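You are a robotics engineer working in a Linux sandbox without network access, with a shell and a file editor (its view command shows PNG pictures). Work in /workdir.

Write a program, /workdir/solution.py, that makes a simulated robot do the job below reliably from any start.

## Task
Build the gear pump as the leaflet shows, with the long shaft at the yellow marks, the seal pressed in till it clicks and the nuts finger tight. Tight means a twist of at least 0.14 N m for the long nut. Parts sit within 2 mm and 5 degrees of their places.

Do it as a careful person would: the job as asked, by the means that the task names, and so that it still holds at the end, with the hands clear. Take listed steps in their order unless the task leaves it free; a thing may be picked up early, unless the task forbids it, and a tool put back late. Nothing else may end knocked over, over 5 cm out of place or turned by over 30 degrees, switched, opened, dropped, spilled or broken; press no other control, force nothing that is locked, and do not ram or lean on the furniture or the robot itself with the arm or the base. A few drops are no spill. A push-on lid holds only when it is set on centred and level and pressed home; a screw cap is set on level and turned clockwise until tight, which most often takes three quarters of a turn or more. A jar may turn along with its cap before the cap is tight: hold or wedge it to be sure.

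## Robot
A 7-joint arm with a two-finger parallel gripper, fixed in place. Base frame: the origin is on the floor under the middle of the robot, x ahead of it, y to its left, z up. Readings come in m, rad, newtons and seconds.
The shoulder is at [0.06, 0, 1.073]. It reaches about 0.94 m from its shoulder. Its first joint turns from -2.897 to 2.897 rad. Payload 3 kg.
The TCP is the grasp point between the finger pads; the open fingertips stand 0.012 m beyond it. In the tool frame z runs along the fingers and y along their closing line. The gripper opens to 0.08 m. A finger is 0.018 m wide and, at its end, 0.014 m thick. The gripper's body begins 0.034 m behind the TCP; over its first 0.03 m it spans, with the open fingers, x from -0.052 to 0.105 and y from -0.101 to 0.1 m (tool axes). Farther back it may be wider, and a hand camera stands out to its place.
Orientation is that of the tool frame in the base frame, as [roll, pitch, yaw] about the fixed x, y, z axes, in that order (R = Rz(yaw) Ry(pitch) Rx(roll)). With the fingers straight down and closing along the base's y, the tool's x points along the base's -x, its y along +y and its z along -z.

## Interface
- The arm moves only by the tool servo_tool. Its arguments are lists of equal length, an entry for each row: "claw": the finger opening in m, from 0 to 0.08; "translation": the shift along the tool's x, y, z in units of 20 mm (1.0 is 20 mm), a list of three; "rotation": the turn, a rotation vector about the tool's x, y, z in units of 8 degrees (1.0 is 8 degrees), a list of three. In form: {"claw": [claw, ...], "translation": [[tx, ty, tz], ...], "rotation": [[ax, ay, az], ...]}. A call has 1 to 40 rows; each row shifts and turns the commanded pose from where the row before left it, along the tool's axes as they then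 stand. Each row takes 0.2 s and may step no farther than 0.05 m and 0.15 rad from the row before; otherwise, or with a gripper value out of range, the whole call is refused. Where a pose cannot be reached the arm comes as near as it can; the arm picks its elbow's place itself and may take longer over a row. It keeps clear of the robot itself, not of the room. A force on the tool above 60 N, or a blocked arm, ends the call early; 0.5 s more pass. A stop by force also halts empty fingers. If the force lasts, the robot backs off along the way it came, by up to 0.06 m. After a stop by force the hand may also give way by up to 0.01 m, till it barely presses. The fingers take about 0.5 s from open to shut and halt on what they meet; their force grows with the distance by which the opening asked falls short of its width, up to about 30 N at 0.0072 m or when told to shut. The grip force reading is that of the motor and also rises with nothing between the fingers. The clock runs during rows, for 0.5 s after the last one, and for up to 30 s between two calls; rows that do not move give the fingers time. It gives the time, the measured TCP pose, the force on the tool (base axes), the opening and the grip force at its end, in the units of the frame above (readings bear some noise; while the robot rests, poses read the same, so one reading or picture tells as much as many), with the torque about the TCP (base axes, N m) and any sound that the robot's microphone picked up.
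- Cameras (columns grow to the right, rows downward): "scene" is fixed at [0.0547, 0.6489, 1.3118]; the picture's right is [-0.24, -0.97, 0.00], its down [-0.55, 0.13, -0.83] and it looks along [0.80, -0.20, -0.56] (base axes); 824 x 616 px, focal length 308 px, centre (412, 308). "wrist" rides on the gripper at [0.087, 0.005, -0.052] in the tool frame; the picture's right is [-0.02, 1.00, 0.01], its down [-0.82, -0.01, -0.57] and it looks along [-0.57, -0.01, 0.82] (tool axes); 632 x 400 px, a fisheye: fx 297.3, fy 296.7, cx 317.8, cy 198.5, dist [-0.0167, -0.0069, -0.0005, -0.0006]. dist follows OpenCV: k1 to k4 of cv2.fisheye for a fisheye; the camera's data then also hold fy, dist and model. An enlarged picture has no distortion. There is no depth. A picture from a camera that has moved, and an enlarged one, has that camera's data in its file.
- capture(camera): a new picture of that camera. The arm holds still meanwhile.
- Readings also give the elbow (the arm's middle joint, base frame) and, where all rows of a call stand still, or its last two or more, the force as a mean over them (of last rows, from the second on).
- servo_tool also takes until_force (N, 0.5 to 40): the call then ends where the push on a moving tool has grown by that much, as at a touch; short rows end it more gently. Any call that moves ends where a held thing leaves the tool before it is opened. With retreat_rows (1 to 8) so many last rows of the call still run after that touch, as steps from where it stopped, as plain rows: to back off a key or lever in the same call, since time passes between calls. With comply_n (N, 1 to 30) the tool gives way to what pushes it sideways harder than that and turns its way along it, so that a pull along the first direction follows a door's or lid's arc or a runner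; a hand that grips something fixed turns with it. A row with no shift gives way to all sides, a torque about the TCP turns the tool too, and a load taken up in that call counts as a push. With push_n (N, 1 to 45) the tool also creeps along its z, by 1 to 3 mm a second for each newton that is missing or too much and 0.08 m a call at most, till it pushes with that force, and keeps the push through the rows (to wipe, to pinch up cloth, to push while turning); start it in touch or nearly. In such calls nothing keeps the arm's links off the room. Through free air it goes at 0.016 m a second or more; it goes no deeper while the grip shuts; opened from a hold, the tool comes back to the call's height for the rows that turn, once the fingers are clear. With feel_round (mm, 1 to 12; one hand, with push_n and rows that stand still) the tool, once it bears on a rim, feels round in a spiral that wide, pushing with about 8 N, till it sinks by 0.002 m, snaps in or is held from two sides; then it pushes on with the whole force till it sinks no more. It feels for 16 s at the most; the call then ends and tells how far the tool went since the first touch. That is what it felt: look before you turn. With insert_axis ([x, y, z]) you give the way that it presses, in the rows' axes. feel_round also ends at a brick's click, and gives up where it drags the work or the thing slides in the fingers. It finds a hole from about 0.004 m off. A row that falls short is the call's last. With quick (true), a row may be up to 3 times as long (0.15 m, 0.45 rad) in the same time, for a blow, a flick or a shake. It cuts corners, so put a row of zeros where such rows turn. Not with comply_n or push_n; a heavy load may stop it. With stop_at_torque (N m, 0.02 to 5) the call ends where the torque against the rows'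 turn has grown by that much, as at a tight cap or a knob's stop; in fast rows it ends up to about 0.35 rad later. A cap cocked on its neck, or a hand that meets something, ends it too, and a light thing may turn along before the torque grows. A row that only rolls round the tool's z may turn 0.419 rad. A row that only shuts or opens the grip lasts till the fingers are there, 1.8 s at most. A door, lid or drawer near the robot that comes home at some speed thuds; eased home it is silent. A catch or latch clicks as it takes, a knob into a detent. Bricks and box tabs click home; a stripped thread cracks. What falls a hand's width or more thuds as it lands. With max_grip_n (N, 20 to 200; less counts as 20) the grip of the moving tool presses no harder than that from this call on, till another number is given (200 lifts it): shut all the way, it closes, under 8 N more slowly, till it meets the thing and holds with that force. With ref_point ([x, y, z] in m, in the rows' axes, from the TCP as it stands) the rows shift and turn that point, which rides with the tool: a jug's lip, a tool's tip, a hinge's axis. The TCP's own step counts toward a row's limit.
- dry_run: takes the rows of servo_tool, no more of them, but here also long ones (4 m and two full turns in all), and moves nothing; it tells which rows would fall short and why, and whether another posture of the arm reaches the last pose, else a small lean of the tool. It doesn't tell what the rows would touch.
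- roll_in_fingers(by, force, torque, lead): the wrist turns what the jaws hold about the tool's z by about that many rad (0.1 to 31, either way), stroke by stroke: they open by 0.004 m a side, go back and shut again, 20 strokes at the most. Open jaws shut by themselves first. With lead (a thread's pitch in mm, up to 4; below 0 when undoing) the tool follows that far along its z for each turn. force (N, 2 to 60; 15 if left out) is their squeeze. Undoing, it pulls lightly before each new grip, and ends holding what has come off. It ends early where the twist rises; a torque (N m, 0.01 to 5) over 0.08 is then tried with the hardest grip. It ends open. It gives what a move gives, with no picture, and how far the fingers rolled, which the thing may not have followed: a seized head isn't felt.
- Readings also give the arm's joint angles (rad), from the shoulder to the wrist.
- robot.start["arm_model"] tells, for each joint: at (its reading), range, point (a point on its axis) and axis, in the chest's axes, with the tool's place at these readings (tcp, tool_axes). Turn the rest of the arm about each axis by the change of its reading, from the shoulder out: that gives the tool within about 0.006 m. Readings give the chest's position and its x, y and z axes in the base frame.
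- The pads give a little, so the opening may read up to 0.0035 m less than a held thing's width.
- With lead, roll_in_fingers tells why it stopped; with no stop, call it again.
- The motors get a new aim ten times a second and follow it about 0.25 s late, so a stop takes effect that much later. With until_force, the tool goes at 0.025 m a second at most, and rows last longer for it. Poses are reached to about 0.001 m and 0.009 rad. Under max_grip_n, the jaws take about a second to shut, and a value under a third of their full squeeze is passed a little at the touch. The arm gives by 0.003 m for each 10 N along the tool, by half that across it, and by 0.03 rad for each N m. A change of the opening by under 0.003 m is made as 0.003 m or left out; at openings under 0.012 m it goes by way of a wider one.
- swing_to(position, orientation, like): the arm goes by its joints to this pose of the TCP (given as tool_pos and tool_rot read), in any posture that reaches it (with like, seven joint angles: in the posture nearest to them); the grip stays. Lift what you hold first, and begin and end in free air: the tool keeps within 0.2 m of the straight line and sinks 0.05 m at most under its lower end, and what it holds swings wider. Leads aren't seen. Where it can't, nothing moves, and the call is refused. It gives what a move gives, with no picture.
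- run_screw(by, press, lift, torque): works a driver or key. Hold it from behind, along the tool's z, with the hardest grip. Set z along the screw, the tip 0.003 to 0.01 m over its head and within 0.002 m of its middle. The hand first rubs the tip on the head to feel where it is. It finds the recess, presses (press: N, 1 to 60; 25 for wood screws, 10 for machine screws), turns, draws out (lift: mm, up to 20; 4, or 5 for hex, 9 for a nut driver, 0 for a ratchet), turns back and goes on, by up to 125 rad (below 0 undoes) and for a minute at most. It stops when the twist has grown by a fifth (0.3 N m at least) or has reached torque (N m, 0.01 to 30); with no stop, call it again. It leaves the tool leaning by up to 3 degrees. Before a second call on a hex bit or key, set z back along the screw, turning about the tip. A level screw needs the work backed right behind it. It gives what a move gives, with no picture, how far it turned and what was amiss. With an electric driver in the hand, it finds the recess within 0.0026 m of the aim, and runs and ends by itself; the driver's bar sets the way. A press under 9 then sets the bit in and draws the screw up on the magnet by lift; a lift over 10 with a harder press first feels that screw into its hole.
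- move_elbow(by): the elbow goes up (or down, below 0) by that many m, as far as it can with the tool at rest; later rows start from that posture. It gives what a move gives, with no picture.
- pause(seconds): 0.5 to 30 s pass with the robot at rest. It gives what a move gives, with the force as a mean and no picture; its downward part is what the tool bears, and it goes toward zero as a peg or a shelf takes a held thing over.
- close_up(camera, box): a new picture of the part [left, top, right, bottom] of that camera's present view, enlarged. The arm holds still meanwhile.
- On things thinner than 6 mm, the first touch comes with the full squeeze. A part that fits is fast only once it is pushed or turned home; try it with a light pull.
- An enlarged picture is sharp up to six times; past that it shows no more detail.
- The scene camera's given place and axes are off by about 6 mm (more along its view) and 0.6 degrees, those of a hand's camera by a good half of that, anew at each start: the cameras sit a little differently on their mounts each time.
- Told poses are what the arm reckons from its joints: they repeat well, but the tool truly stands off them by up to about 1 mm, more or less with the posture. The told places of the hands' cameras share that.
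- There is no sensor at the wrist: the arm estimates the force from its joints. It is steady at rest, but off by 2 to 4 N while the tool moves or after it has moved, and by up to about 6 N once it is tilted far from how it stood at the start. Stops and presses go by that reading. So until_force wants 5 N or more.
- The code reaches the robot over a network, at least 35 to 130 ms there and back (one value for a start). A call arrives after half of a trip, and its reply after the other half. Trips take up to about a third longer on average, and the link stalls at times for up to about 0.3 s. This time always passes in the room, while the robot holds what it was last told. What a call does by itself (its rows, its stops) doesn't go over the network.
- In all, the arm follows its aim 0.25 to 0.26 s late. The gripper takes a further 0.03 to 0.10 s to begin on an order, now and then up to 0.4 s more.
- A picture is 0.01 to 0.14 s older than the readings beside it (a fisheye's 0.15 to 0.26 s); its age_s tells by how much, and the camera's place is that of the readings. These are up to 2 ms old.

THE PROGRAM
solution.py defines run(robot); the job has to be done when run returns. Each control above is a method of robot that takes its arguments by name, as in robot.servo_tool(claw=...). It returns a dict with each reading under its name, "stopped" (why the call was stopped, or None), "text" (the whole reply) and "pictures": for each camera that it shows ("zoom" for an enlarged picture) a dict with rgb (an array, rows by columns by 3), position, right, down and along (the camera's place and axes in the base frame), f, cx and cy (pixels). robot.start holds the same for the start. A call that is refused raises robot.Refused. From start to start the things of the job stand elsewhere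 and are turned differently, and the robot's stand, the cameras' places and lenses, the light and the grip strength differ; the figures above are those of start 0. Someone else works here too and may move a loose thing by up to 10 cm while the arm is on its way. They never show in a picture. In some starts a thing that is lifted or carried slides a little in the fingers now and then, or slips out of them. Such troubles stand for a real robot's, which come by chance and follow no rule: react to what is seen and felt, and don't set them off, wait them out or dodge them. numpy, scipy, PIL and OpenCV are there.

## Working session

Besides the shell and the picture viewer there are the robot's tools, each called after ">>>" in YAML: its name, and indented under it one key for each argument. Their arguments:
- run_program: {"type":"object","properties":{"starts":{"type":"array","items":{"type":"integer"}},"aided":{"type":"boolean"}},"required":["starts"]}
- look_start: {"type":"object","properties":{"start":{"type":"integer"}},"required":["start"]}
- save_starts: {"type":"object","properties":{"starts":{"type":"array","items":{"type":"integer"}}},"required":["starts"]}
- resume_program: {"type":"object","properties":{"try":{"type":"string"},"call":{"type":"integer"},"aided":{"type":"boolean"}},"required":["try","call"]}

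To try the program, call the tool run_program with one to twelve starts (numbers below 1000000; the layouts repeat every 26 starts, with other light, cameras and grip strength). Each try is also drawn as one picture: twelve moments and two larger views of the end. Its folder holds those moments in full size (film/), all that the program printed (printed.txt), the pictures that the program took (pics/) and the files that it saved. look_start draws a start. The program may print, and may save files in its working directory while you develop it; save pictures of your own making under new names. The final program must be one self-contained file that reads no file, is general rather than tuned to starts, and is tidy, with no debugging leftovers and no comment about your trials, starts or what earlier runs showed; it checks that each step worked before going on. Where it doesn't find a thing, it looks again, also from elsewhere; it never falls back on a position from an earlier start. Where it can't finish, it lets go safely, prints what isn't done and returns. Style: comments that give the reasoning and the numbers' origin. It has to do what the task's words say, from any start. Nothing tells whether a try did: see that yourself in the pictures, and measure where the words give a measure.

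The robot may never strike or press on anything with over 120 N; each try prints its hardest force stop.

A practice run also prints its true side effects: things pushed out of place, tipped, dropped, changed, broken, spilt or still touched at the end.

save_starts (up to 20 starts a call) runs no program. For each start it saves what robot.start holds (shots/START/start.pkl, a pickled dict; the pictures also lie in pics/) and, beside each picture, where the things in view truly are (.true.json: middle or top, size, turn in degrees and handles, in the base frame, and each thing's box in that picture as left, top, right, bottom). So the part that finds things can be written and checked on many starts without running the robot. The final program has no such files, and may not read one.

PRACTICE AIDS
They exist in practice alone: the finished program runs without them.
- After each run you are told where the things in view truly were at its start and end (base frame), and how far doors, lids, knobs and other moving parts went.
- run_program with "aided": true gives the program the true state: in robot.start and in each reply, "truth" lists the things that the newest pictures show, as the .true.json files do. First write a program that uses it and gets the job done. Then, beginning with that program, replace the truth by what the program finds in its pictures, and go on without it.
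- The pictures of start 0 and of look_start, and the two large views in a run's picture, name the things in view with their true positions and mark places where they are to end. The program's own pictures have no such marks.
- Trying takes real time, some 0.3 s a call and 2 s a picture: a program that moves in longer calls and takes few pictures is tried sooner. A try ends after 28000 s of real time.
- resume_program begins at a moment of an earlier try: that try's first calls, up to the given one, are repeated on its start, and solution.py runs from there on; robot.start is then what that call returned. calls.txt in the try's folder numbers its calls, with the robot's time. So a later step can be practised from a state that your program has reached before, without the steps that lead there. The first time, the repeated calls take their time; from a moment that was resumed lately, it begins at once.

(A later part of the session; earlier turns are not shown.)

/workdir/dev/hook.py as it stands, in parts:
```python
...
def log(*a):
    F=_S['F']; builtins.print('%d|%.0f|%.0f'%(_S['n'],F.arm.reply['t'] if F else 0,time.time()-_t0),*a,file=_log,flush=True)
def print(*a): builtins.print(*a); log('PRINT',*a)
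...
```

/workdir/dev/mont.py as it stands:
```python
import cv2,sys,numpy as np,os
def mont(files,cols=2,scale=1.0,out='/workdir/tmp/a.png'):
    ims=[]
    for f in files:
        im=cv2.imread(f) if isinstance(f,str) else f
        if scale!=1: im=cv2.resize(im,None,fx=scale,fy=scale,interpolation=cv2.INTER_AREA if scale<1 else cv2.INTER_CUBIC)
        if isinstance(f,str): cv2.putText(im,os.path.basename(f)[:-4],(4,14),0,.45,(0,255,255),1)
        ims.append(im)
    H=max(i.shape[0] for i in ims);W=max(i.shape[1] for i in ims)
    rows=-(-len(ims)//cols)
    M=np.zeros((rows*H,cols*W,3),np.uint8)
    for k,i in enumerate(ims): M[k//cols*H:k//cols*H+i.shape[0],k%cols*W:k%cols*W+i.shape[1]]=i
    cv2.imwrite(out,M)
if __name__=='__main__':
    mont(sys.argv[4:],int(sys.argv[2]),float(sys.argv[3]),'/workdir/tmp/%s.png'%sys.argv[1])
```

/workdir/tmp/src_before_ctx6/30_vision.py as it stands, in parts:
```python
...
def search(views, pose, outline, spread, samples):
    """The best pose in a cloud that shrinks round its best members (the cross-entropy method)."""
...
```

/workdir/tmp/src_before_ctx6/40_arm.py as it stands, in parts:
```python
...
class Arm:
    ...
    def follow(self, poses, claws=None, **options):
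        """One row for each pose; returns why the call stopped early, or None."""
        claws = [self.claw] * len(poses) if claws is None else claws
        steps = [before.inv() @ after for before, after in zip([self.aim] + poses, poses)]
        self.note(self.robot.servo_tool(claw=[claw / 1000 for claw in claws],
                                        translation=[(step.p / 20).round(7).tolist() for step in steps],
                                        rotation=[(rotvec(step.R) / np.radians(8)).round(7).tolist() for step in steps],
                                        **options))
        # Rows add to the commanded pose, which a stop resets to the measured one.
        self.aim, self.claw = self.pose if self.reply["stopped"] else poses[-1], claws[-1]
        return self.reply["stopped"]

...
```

View /workdir/tmp/a.png

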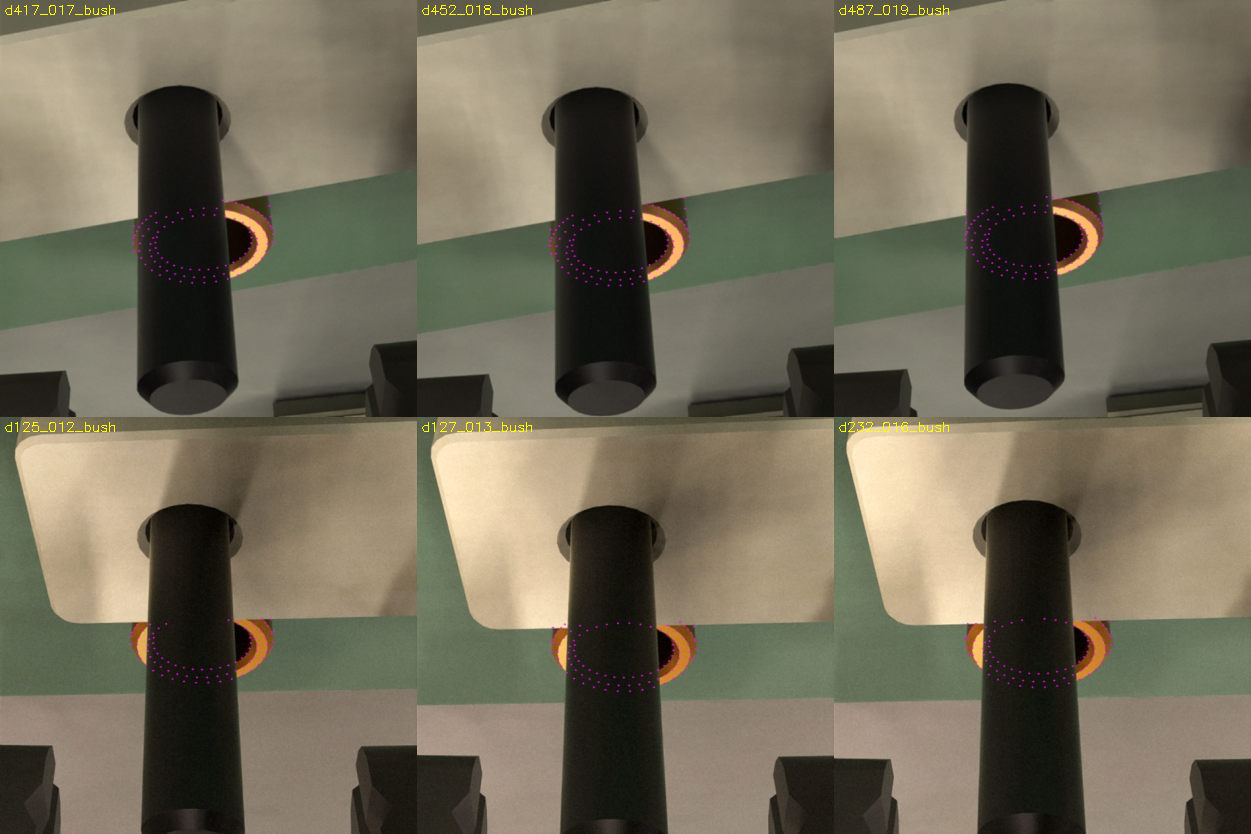

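```bash
cd /workdir
dev/lg 031_start247 | grep -E 'STEP (1[0-9])|END' | tr '\n' ';'; echo; dev/lg 031_start247 | awk '/STEP 16/{f=1} /STEP 17/{f=0} f' | grep -vE ' T \[| V roll' | sed -E 's/the twist at the wrist rose to the torque asked for/TQ/g; s/servo_tool//' | cut -c1-130; for r in 234 235 236 238 243 244 247 255 256 258; do echo -n "$r: "; dev/lg 031_start$r | grep -E '! roll' | sed -E 's/.*rolled: ([-0-9.]+) . strokes: ([0-9]+)( . stopped)?.*/\1\/\2\3/; s/ . stopped/T/' | tr '\n' ' '; echo; done
```

```text
569|714|1919 STEP 10 seal;605|763|2255 STEP 11 washer;632|797|2303 STEP 12 washer;658|831|2367 STEP 13 washer;684|866|2532 STEP 14 washer;710|902|2578 STEP 15 nut;785|1253|5420 STEP 16 nut;856|1512|6766 STEP 17 nut;952|2062|10288 STEP 18 nut;1100|2615|13861 END;
785|1253|5420 STEP 16 nut
785|1253|5420 pick [263.2 -235 -35.5]
791|1266|5426 see nut 0.68 d [-0.1 -0.6 0.8][0 0 -11] J [263.5 -235.5 -34.7]
796|1272|5432 see nut 0.54 d [-0.1 0.1 -0.3][0 0 -1] J [263.6 -235.8 -3.1]
796|1272|5432 see nut 0.53 d [-0.2 0.1 -0.4][0 0 -1] J [263.6 -235.8 -3.1]
796|1272|5432 held [-0.1 -0.1 7.4] [-0 -0 -1000] w 12.2 51.2
800|1277|5439 jig 0.61 [0.2 -0.3 0.1][0 0 0]
801|1277|5440 see nut 0.43 d [-0.1 0 -0.1][0 0 3] J [41.1 -18.5 84.9]
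801|1277|5440 see nut 0.43 d [-0.2 0 -0.1][0 0 3] J [41.1 -18.6 84.9]
807|1284|5495 press [42.1 -18.8 75.3] left 1.8 1.8/0 1.8/4 1.8/5 1.8/5 1.8/0
808|1284|5521 V  12 [42.4 -19.4 76.7] [0.4, 0.0, -1.7] [0.0, -0.16, 0.09] 0.0122 q7 -1.31
809|1287|5525 V  3 [42.5 -18.7 77.7] [0.9, -1.8, 0.0] [0.18, -0.02, 0.03] 0.0182 q7 -1.31
811|1290|5526 see nut 0.73 d [-0.1 -0.5 -0.9][0 0 -3] J [42 -18.9 69.4]
812|1290|5527 jig 0.65 [-0.1 0.3 0][0 0 -1]
813|1290|5528 V  2 [42.4 -18.4 76.8] [0.6, -1.0, 0.1] [0.12, -0.13, 0.07] 0.0182 q7 -1.31
813|1291|5528 run_down 38.4
814|1291|5533 V  9 [42.2 -18.2 76.3] [1.7, -0.5, -0.3] [0.0, -0.01, 0.15] 0.0125 q7 -3.21
815|1294|5569 V  14 [41.5 -18.7 75.4] [0.4, -1.9, 0.7] [0.3, -0.02, 0.34] 0.0125 q7 1.64
816|1298|5583 V  14 [42.6 -19.1 75.6] [-0.7, -1.3, -0.7] [-0.12, 0.0, 0.21] 0.0122 q7 -2.18
817|1302|5615 V  11 [42.2 -18.8 75] [-1.9, -2.2, 1.4] [-0.11, -0.23, 0.2] 0.0122 q7 1.90
818|1305|5627 V  16 [42.4 -18.9 74.3] [-0.1, -0.7, 1.1] [0.02, -0.17, 0.25] 0.0125 q7 -2.88
819|1309|5667 V  13 [42.1 -18.9 73.3] [1.1, -0.2, -0.1] [0.0, -0.14, 0.24] 0.0125 q7 1.92
820|1313|5689 V  16 [42.2 -18.8 74.7] [-0.7, -1.2, 2.2] [0.01, -0.12, 0.22] 0.0122 q7 -2.84
821|1319|5720 V  13 [42 -18.8 73.4] [1.0, -0.7, 0.1] [0.04, -0.05, 0.22] 0.0122 q7 1.93
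822|1322|5734 V  16 [42.2 -18.2 72.2] [0.2, -3.5, 0.6] [0.14, -0.26, 0.26] 0.0125 q7 -2.85
823|1327|5773 V  13 [41.7 -18.6 71.3] [0.3, 0.6, 0.4] [-0.18, -0.21, 0.17] 0.0125 q7 1.92
824|1331|5791 V  16 [42.4 -18.5 72.3] [-0.5, -1.0, 3.7] [0.06, -0.03, 0.24] 0.0122 q7 -2.85
825|1336|5821 V  13 [41.7 -18.6 71.4] [0.9, -0.8, 0.1] [0.21, -0.04, 0.12] 0.0122 q7 1.93
826|1339|5833 V  16 [42.2 -18.5 69.9] [1.7, -0.5, 0.3] [0.01, 0.21, 0.23] 0.0125 q7 -2.84
827|1344|5874 V  13 [41.7 -18.5 69.1] [1.3, 1.1, -0.4] [-0.09, -0.01, 0.3] 0.0125 q7 1.92
828|1348|5891 V  11 [41.7 -18.7 70.9] [-1.6, -0.1, 2.5] [0.0, -0.05, 0.17] 0.0122 q7 -0.94
829|1352|5908 V  6 [42.5 -19.1 70.5] [-1.2, -0.2, 3.5] [0.01, -0.12, 0.23] 0.0122 q7 1.23
830|1354|5913 V  3 [42.7 -18.2 69.3] [-0.6, -0.1, -0.4] [-0.02, -0.2, 0.28] 0.0182 q7 1.23
830|1356|5913 ran [42.7 -18.2 69.3] [1.3 0.8 -0.7 1.7 0.7 0.9 1.2]
832|1357|5914 see nut 0.64 d [0.5 1.1 -0.3][0 0 1] J [41.8 -19 61.5]
833|1357|5915 jig 0.66 [0 -0 -0][0 0 0]
834|1357|5916 V  2 [42.7 -18.1 69.3] [-0.6, -0.1, -0.3] [-0.03, -0.21, 0.29] 0.0182 q7 1.23
834|1358|5916 run_down 3.1
835|1358|5925 V  11 [42 -18.9 68.6] [-0.4, -1.1, -0.6] [0.09, -0.09, 0.24] 0.0125 q7 -1.62
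836|1362|5959 V  8 [42.5 -19 68.1] [1.4, -0.7, 1.1] [0.0, 0.16, 0.22] 0.0125 q7 1.20
837|1364|5963 V  3 [41.6 -18.6 68.8] [0.4, -0.4, 0.3] [0.06, 0.0, 0.16] 0.0182 q7 1.20
837|1366|5963 ran [41.6 -18.6 68.8] [1.3 0.8 -0.7 1.7 0.7 0.9 1.2]
839|1368|5965 see nut 0.63 d [-0.5 0.1 -0.4][0 0 -3] J [41.9 -18.8 60.9]
840|1368|5966 jig 0.64 [0.3 0.1 -0][0 0 0]
841|1368|5966 V  2 [42.2 -18.5 68.8] [-0.2, 0.2, -0.6] [-0.04, -0.03, 0.19] 0.0182 q7 1.20
842|1369|6177 ! roll_in_fingers TQ fingers rolled: 2.251 | strokes: 6 | stopped: TQ [41.7 -18.9 69.1] [1.1, -0.5, 0.5] 0.0214
844|1410|6179 see nut 0.75 d [-0.2 0.3 -0.5][0 0 1] J [41.9 -18.8 61.1]
845|1410|6179 jig 0.61 [-0.3 0.3 0.1][0 0 1]
846|1410|6180 V  2 [41.9 -19.1 69] [1.0, -0.4, 0.6] [0.03, -0.08, 0.18] 0.0214 q7 -1.23
847|1411|6448 ! roll_in_fingers None fingers rolled: 6.283 | strokes: 6 [40.9 -19 69.3] [1.2, 0.3, 1.0] 0.0218
849|1454|6449 see nut 0.59 d [-1.2 -0.2 -1][0 0 61] J [41.8 -19.3 60.8]
849|1454|6449 see nut 0.59 d [-1.2 -0.2 -0.3][0 0 61] J [41.8 -19.3 60.7]
849|1454|6449 see nut 0.59 d [-1.2 -0.2 -1][0 0 61] J [41.8 -19.3 60.8]
849|1454|6450 see nut 0.59 d [-1.2 -0.2 0.5][0 0 61] J [41.8 -19.4 60.7]
849|1454|6450 see nut 0.59 d [-1.2 -0.2 -1.8][0 0 61] J [41.8 -19.3 60.8]
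849|1454|6450 see nut 0.59 d [-1.3 -0.2 1.2][0 0 61] J [41.8 -19.4 60.7]
849|1454|6450 see nut 0.59 d [-1.3 -0.2 1.9][0 0 61] J [41.9 -19.4 60.7]
850|1454|6451 jig 0.55 [0.1 -0.3 -0][0 0 -1]
850|1454|6451 jig 0.55 [-0 0 0][0 0 0]
851|1454|6452 V  2 [42 -18.5 69.2] [-0.7, -0.7, 0.5] [-0.03, -0.11, 0.17] 0.0218 q7 1.80
852|1456|6763 ! roll_in_fingers TQ fingers rolled: 2.112 | strokes: 8 | stopped: TQ [41.9 -19 68.9] [-0.4, -0.7, 1.0] 0.0214
854|1511|6764 see nut 0.69 d [-0.1 -0.4 -0.8][0 0 29] J [41.8 -18.8 60.6]
855|1511|6765 jig 0.68 [-0.1 0.4 -0.3][0 0 -1]
856|1511|6766 V  4 [41.9 -19.8 89.3] [0.1, -1.0, -0.3] [0.16, -0.12, 0.03] 0.0214 q7 0.97
234: 6.283/6 6.283/7 6.283/4 6.283/7 5.725/9T 0.035/2T 1.1/3T 6.283/5 6.283/6 6.283/7 1.065/5T 2.513/6T 4.049/8T 1.117/4T 1.047/5T 
235: 0.593/4T 5.079/9 1.082/4T 0.209/2T 0.035/2T 6.283/8 6.074/9T 1.082/5T 0.035/2T 1.955/5T 
236: 6.283/6 6.283/4 6.283/6 5.149/6T 1.1/4T 4.136/6T 6.283/4 6.283/4 6.283/7 6.074/6T 2.251/6T 2.147/7T 6.283/8 6.283/3 6.056/8T 5.253/4T 
238: 1.571/5T 6.283/4 6.283/4 6.283/7 6.283/5 6.283/7 1.065/5T 6.283/5 6.074/7T 2.147/5T 1.536/4T 6.091/8T 6.283/7 6.283/5 5.061/8T 6.283/4 6.283/4 5.934/7T 
243: 0.733/2T 1.047/4T 0.035/2T 3.072/9T 0.559/2T 0.035/2T 0.035/2T 0.035/2T 
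244: 0.611/3T 0.0/2T 0.559/2T 0.035/2T 0.942/3T 0.035/2T 1.518/3T 0.017/2T 
247: 3.246/9T 6.283/9 6.283/7 6.283/8T 2.251/6T 6.283/6 2.112/8T 4.067/9 6.283/6 6.283/7 6.283/5 6.283/7 6.283/7 5.027/7T 2.077/8T 2.513/7T 6.283/9 6.283/5 6.283/5 6.283/5 6.283/5 6.283/7 3.805/7T 
255: 6.283/3 6.126/8T 6.283/7 2.025/5T 6.283/6 1.065/5T 6.283/7 6.283/5 6.283/9 6.283/7 3.211/6T 6.283/7 1.082/5T 2.147/6T 5.463/10T 3.107/5T 
256: 1.99/3T 0.035/2T 0.192/2T 0.035/2T 3.386/4T 2.077/7T 1.03/3T 0.035/2T 
258: 0.716/2T 0.035/2T 0.035/2T 0.017/2T 2.827/3T 0.017/2T 0.716/2T 0.017/2T 
```

```bash
cd /workdir && dev/lg 031_start244 | awk '/STEP 1 /{f=1} /STEP 2 /{f=0} f' | grep -v stock | cut -c1-170; dev/lg 031_start244 | grep -B6 -A3 'slipped' | grep -v stock | cut -c1-230;  dev/lg 031_start256 | grep -B2 -A3 'not where' | grep -v stock | cut -c1-130; dev/lg 031_start242 | grep -m1 stock
```

```text
115|145|379 STEP 1 bush
115|145|387 pick [-53.3 83.4 -43.1]
119|165|405 see bush 0.58 d [1 -0.4 0.7][0 0 0] J [-52.4 83.9 -42.4]
123|176|416 see bush 0.78 d [-0.4 -0.4 0.1][0 0 0] J [-52.3 83.3 -42.4]
127|187|428 see bush 0.59 d [0.3 0.4 -0.1][0 0 0] J [-52.5 83.8 -42.4]
128|187|437 ! servo_tool stopped in row 6: TOUCH6: TOUCH[-53.1 81.1 -22.8] [0.1, 0.6, 1.3] 0.0246
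128|191|437 PRINT bush: a move through free air ended early (stopped in row 6: TOUCH); trying again
159|212|479 pick [-52.5 83.8 -42.4]
163|236|498 see bush 0.61 d [0.1 0.1 -0.1][0 0 0] J [-52.5 83.9 -42.6]
168|245|522 see bush 0.66 d [-1.8 -0.9 -2][0 0 0] J [-52.8 81.4 -13.9]
168|245|522 held [3.7 0.1 14.3] [-295 -0 -955] w 15.6 60.4
172|252|532 jig 0.66 [-0.1 -0.9 -0.1][0 0 5]
173|252|533 see bush 0.62 d [-0.2 -0 0][0 0 0] J [13 0.5 21.8]
178|259|551 press [12.6 -0.2 14.8] left -0.2 6.4/-1 5.3/2 -0.2/-1 -0.3/-0
182|263|558 see bush 0.74 d [0.5 0.5 0.2][0 0 0] J [13.8 0.2 -7.2]
378|530|1306 press [13.2 0.1 45.8] left -0.4 2.3/0 -0.4/-1 -0.4/-1
382|534|1323 see idler gear 0.60 d [0.4 0.5 0.5][0 0 -68] J [13 0.6 14]
382|534|1323 STEP 8 side plate
382|534|1323 pick [-307.2 13.9 -31.2]
387|544|1333 see side plate 0.71 d [-0.6 0.1 0.4][3 1 0] J [-306.6 13.8 -30.8]
390|547|1362 ! servo_tool stopped in row 5: the held thing left the tool5: the held thing left the tool[-306.8 13.1 10.6] [-0.5, -0.1, 0.2] 0.0
390|549|1362 PRINT side plate: the side plate slipped out of the fingers; trying again
421|570|1405 pick [-307.6 14.4 -31.5]
425|587|1418 see side plate 0.70 d [-0.8 0.1 0.7][6 2 0] J [-306.7 14.4 -30.8]
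430|593|1452 see side plate 0.65 d [-0.8 0 -1.3][-5 4 2] J [-306.6 14.6 0.6]
430|593|1452 held [0.8 0.1 9.4] [-4 -35 -999] w 56.1 60.1
431|593|1456 ! servo_tool stopped in row 4: the held thing left the tool: thud | stopped in row 4: the held thing left the tool[-307.2 14.7 90.3] [0.1, 0.2, -1.0] 0.0
431|595|1456 PRINT side plate: the side plate slipped out of the fingers; trying again
461|613|1498 pick [-307.1 15.8 -31.7]
465|631|1510 see side plate 0.72 d [-0.7 0.3 0.7][6 3 -1] J [-306.5 15.5 -30.9]
92|124|226 pick [116.5 -73.3 -35.9]
97|134|239 see bush 0.00 d [0 0 0][0 0 0] J [116.5 -73.3 -35.9]
97|134|239 PRINT bush: the bush is not where it was; trying again
128|161|288 pick [123.2 -169.2 -35.8]
132|179|302 see bush 0.75 d [-0.7 0.2 0.7][0 0 0] J [122.6 -169.6 -35.1]
--
174|251|415 pick [30 -208.6 -18.1]
179|259|421 see dowel 0.18 d [2.2 3.7 -0.4][-478 229 0] J [28.6 -204.5 -18.5]
179|259|421 PRINT dowel: the dowel is not where it was; trying again
216|304|477 see dowel 0.34 d [-5 -6.5 -1.1][0 0 0] J [-59 -136.2 0.3]
222|310|483 see dowel 0.16 d [-3 -3.4 -1.7][0 0 0] J [-71.8 -8.3 -2.4]
228|321|492 see dowel 0.25 d [-7.2 -4.6 0.8][-13 -462 1] J [202 -220.5 -2.5]
107|139|319 stock [('sid', 0.86, ([-297., 12., -30])), ('hou', 0.84, ([43., -231., -30])), ('sid', 0.83, ([-165., 12., -30])), ('bus', 0.84, ([133., -218., -32])), ('bus', 0.79, ([-39., -138., -33])), ('sea', 0.78, ([312., -116., -35])), ('nut', 0.76, ([107., -177., -32])), ('nut', 0.75, ([175., -252., -39])), ('nut', 0.75, ([335., -190., -33])), ('nut', 0.69, ([292., -225., -32])), ('dri', 0.67, ([153., 6., -1])), ('idl', 0.65, ([207., 6., -12])), ('dow', 0.64, ([262., 6., -17])), ('was', 0.63, ([-262., -171., -30])), ('was', 0.62, ([-164., -173., -30])), ('was', 0.6, ([-310., -173., -30])), ('was', 0.59,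 ([-214., -172., -28])), ('dow', 0.52, ([-40., 57., -43]))] MISSING ['cover']
```

```bash
cd /workdir
dev/lg 031_start242 | sed -n '1,14p' | grep -v stock | cut -c1-140; python3 - <<'E'
import re,glob
D=[]
for f in glob.glob('/workdir/runs/031*/log.txt'):
    prev=None
    for l in open(f):
        m=re.search(r'V servo_tool (\d+) .*\] ([0-9.]+) q7 ([-0-9.]+)',l)
        if m:
            w,q=float(m[2])*1000,float(m[3])
            if prev and w<15 and prev[0]<15 and q>prev[1]+.1 and int(m[1])<15: D.append(round(w-prev[0],1))
            prev=w,q
import collections; print(sorted(collections.Counter(D).items()))
E
python3 dev/mont.py a 4 0.5 $(ls runs/031_start242/d0*.jpg runs/031_start242/d10*.jpg | head -8) $(ls runs/031_start256/d1[5-7]*dowel.jpg | tail -3) $(ls runs/031_start256/d2[3-9]*dowel.jpg | sed -n 3p); dev/lg 031_start256 | awk '/STEP 2 /{f=1} /STEP 4 /{f=0} f' | grep -v stock | cut -c1-150
```

```text
35|40|40 cal [744.1 326.7 783.4][0 0 -904] 0.9442 [6.2 -2.1 -1 5 -4.5 -2.5]
71|95|260 see washer 0.59 d [0.5 0.5 2.3][0 0 0] J [-214.2 -172 -27.8]
77|101|267 see dowel 0.44 d [-0.3 -0.1 -0.2][0 0 0] J [297.8 -12.3 -16.9]
83|106|274 see dowel 0.13 d [-2.3 5.8 3.2][0 0 0] J [-53.3 38.5 -5.1]
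89|112|281 see dowel 0.06 d [-4.8 -1 -0.2][0 0 0] J [28.5 -206 -8.9]
95|118|288 see dowel 0.39 d [-14.4 -3.1 -4.3][-2 -281 0] J [3.6 25.5 -21.9]
101|134|313 see dowel 0.46 d [-1.1 3.6 3.1][-85 -46 0] J [180.6 -3 -25.4]
107|139|319 see dowel 0.52 d [-2.8 0 -0.9][8 -27 0] J [-39.9 56.8 -43.1]
107|139|319 STEP 0 bush
107|139|319 pick [133.3 -218.2 -32.4]
111|149|328 see bush 0.73 d [0.3 0.6 -0.5][0 0 0] J [133.1 -217.6 -32.9]
116|155|338 see bush 0.55 d [0.3 0.4 -0.2][0 0 0] J [132.9 -217.7 -0.7]
116|155|339 see bush 0.55 d [0.3 0.4 -0.3][0 0 0] J [132.9 -217.8 -0.7]
[(-0.4, 1), (-0.3, 1), (-0.1, 2), (0.0, 307), (0.1, 4), (0.3, 4)]
152|211|365 STEP 2 dowel
152|211|365 pick [277.6 7.4 -18]
157|224|376 see dowel 0.67 d [-0.6 0 -0.5][0 0 0] J [277.1 6.9 -18.5]
162|232|389 see dowel 0.43 d [-0.6 -0.3 0.1][1 0 0] J [277.4 6.8 13.8]
162|232|389 see dowel 0.52 d [-9.8 -2.5 -8.1][44 -166 0] J [273.2 -1.7 5.6]
162|232|389 held [-13.7 -0.1 27.3] [-22 -0 -1000] w 6.9 49.1
162|232|389 set_down
166|241|403 see dowel 0.43 d [0 -0 0][0 0 0] J [30.2 -208.2 1.9]
166|241|403 see dowel 0.43 d [0 -0 0][0 0 0] J [30.2 -208.2 1.9]
172|249|412 press [36.1 -195.7 6.9] left -0.8 3.7/-0 1.9/1 0.4/2 -0.8/2 -0.7/2
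174|251|415 pick [30 -208.6 -18.1]
179|259|421 see dowel 0.18 d [2.2 3.7 -0.4][-478 229 0] J [28.6 -204.5 -18.5]
179|259|421 PRINT dowel: the dowel is not where it was; trying again
216|304|477 see dowel 0.34 d [-5 -6.5 -1.1][0 0 0] J [-59 -136.2 0.3]
222|310|483 see dowel 0.16 d [-3 -3.4 -1.7][0 0 0] J [-71.8 -8.3 -2.4]
228|321|492 see dowel 0.25 d [-7.2 -4.6 0.8][-13 -462 1] J [202 -220.5 -2.5]
234|332|501 see dowel 0.13 d [-9.3 -3.1 -2.7][0 0 0] J [-55.4 -6 -21.9]
240|351|527 see dowel 0.60 d [0.2 0.7 -0.5][0 0 0] J [46.2 -177.3 -37.7]
240|351|528 pick [327.6 25.9 -18.3]
244|360|536 see dowel 0.65 d [0.3 0.1 0][-1 0 0] J [327.7 26.2 -18.3]
249|368|551 see dowel 0.41 d [-0.3 0 0.5][0 0 0] J [327.9 26.1 13.4]
249|368|551 see dowel 0.41 d [-0.3 0 0.5][0 0 0] J [327.9 26.1 13.5]
249|368|551 held [-7.2 -0 18.7] [435 0 -900] w 6.8 48.8
253|376|561 jig 0.76 [-0.4 0.1 -0.3][0 0 0]
254|376|563 see dowel 0.41 d [-0.2 -0.2 -0.4][0 0 0] J [0.8 21.2 39.6]
254|376|563 see dowel 0.40 d [-0.2 -0.1 -0.4][0 0 0] J [0.8 21.2 39.5]
261|384|592 press [-1.5 21.1 38.2] left -0.5 7.0/2 4.4/2 1.7/3 0.4/4 -0.5/6 -0.5/-1
265|389|599 see dowel 0.31 d [0 0.2 0.4][0 0 0] J [-0 21.6 10.4]
265|389|599 see dowel 0.60 d [0.1 0.2 -0.2][-1 0 0] J [0 21.6 17.3]
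265|389|599 tamp 7.3
274|402|631 press [0 21.4 45.8] left 0.2 7.4/5 4.0/8 0.2/8 0.3/1
275|403|635 tamped 0.2
275|403|635 STEP 3 dowel
275|403|636 pick [46.6 -177.5 -37.4]
281|418|649 see dowel 0.57 d [-0.3 -0.1 0.1][0 0 0] J [46.9 -177.5 -37.5]
286|426|664 see dowel 0.61 d [0.7 0.1 -0.5][0 0 0] J [46.9 -177 -6.1]
286|426|664 held [5.7 -0.2 22.3] [-682 0 -732] w 6.7 48.8
286|426|664 set_down
290|438|679 see dowel 0.60 d [2.1 -0.5 -0.8][0 0 0] J [30.2 -210.1 2.2]
290|438|679 see dowel 0.61 d [2.2 -0.5 -0.8][0 0 0] J [30.2 -210.2 2.1]
298|447|709 press [29.3 -217.5 1.2] left 1.4 3.6/-2 2.1/0 1.4/1 1.4/5 1.4/4 1.4/4 1.4/0
300|450|720 pick [30.5 -208.7 -17.8]
305|460|728 see dowel 0.69 d [-4.8 0.3 -0][0 0 0] J [31.6 -204 -17.8]
307|462|731 see dowel 0.69 d [-0.2 0.1 -0.3][0 0 0] J [31.7 -203.8 -18]
312|468|746 see dowel 0.53 d [-0.4 0.1 0.7][1 0 0] J [31.6 -204 14]
312|468|747 see dowel 0.53 d [-0.4 0.1 0.7][1 0 0] J [31.6 -204 14]
312|468|747 held [0.3 0.3 20.2] [0 -1 -1000] w 7.0 49.0
316|476|758 jig 0.73 [0 0 0.3][0 0 2]
317|476|760 see dowel 0.55 d [0.1 -0.1 -0.1][1 0 0] J [0.4 -21.6 38.6]
317|476|760 see dowel 0.55 d [0.1 -0.1 -0.1][1 0 0] J [0.4 -21.6 38.6]
324|484|792 press [0.2 -21.2 38.2] left -0.6 6.3/1 3.6/1 1.5/4 0.5/4 -0.6/5 -0.6/-1
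328|489|799 see dowel 0.36 d [0.3 -0.2 0.5][0 0 0] J [0.3 -21.3 10.5]
328|489|799 see dowel 0.69 d [0.2 -0.2 -0.2][0 0 0] J [0.3 -21.3 17.3]
328|489|799 tamp 7.3
337|501|829 press [0 -21.4 45.8] left 0.0 7.5/4 2.9/6 0.0/6 0.1/3
338|502|832 tamped 0.0
```

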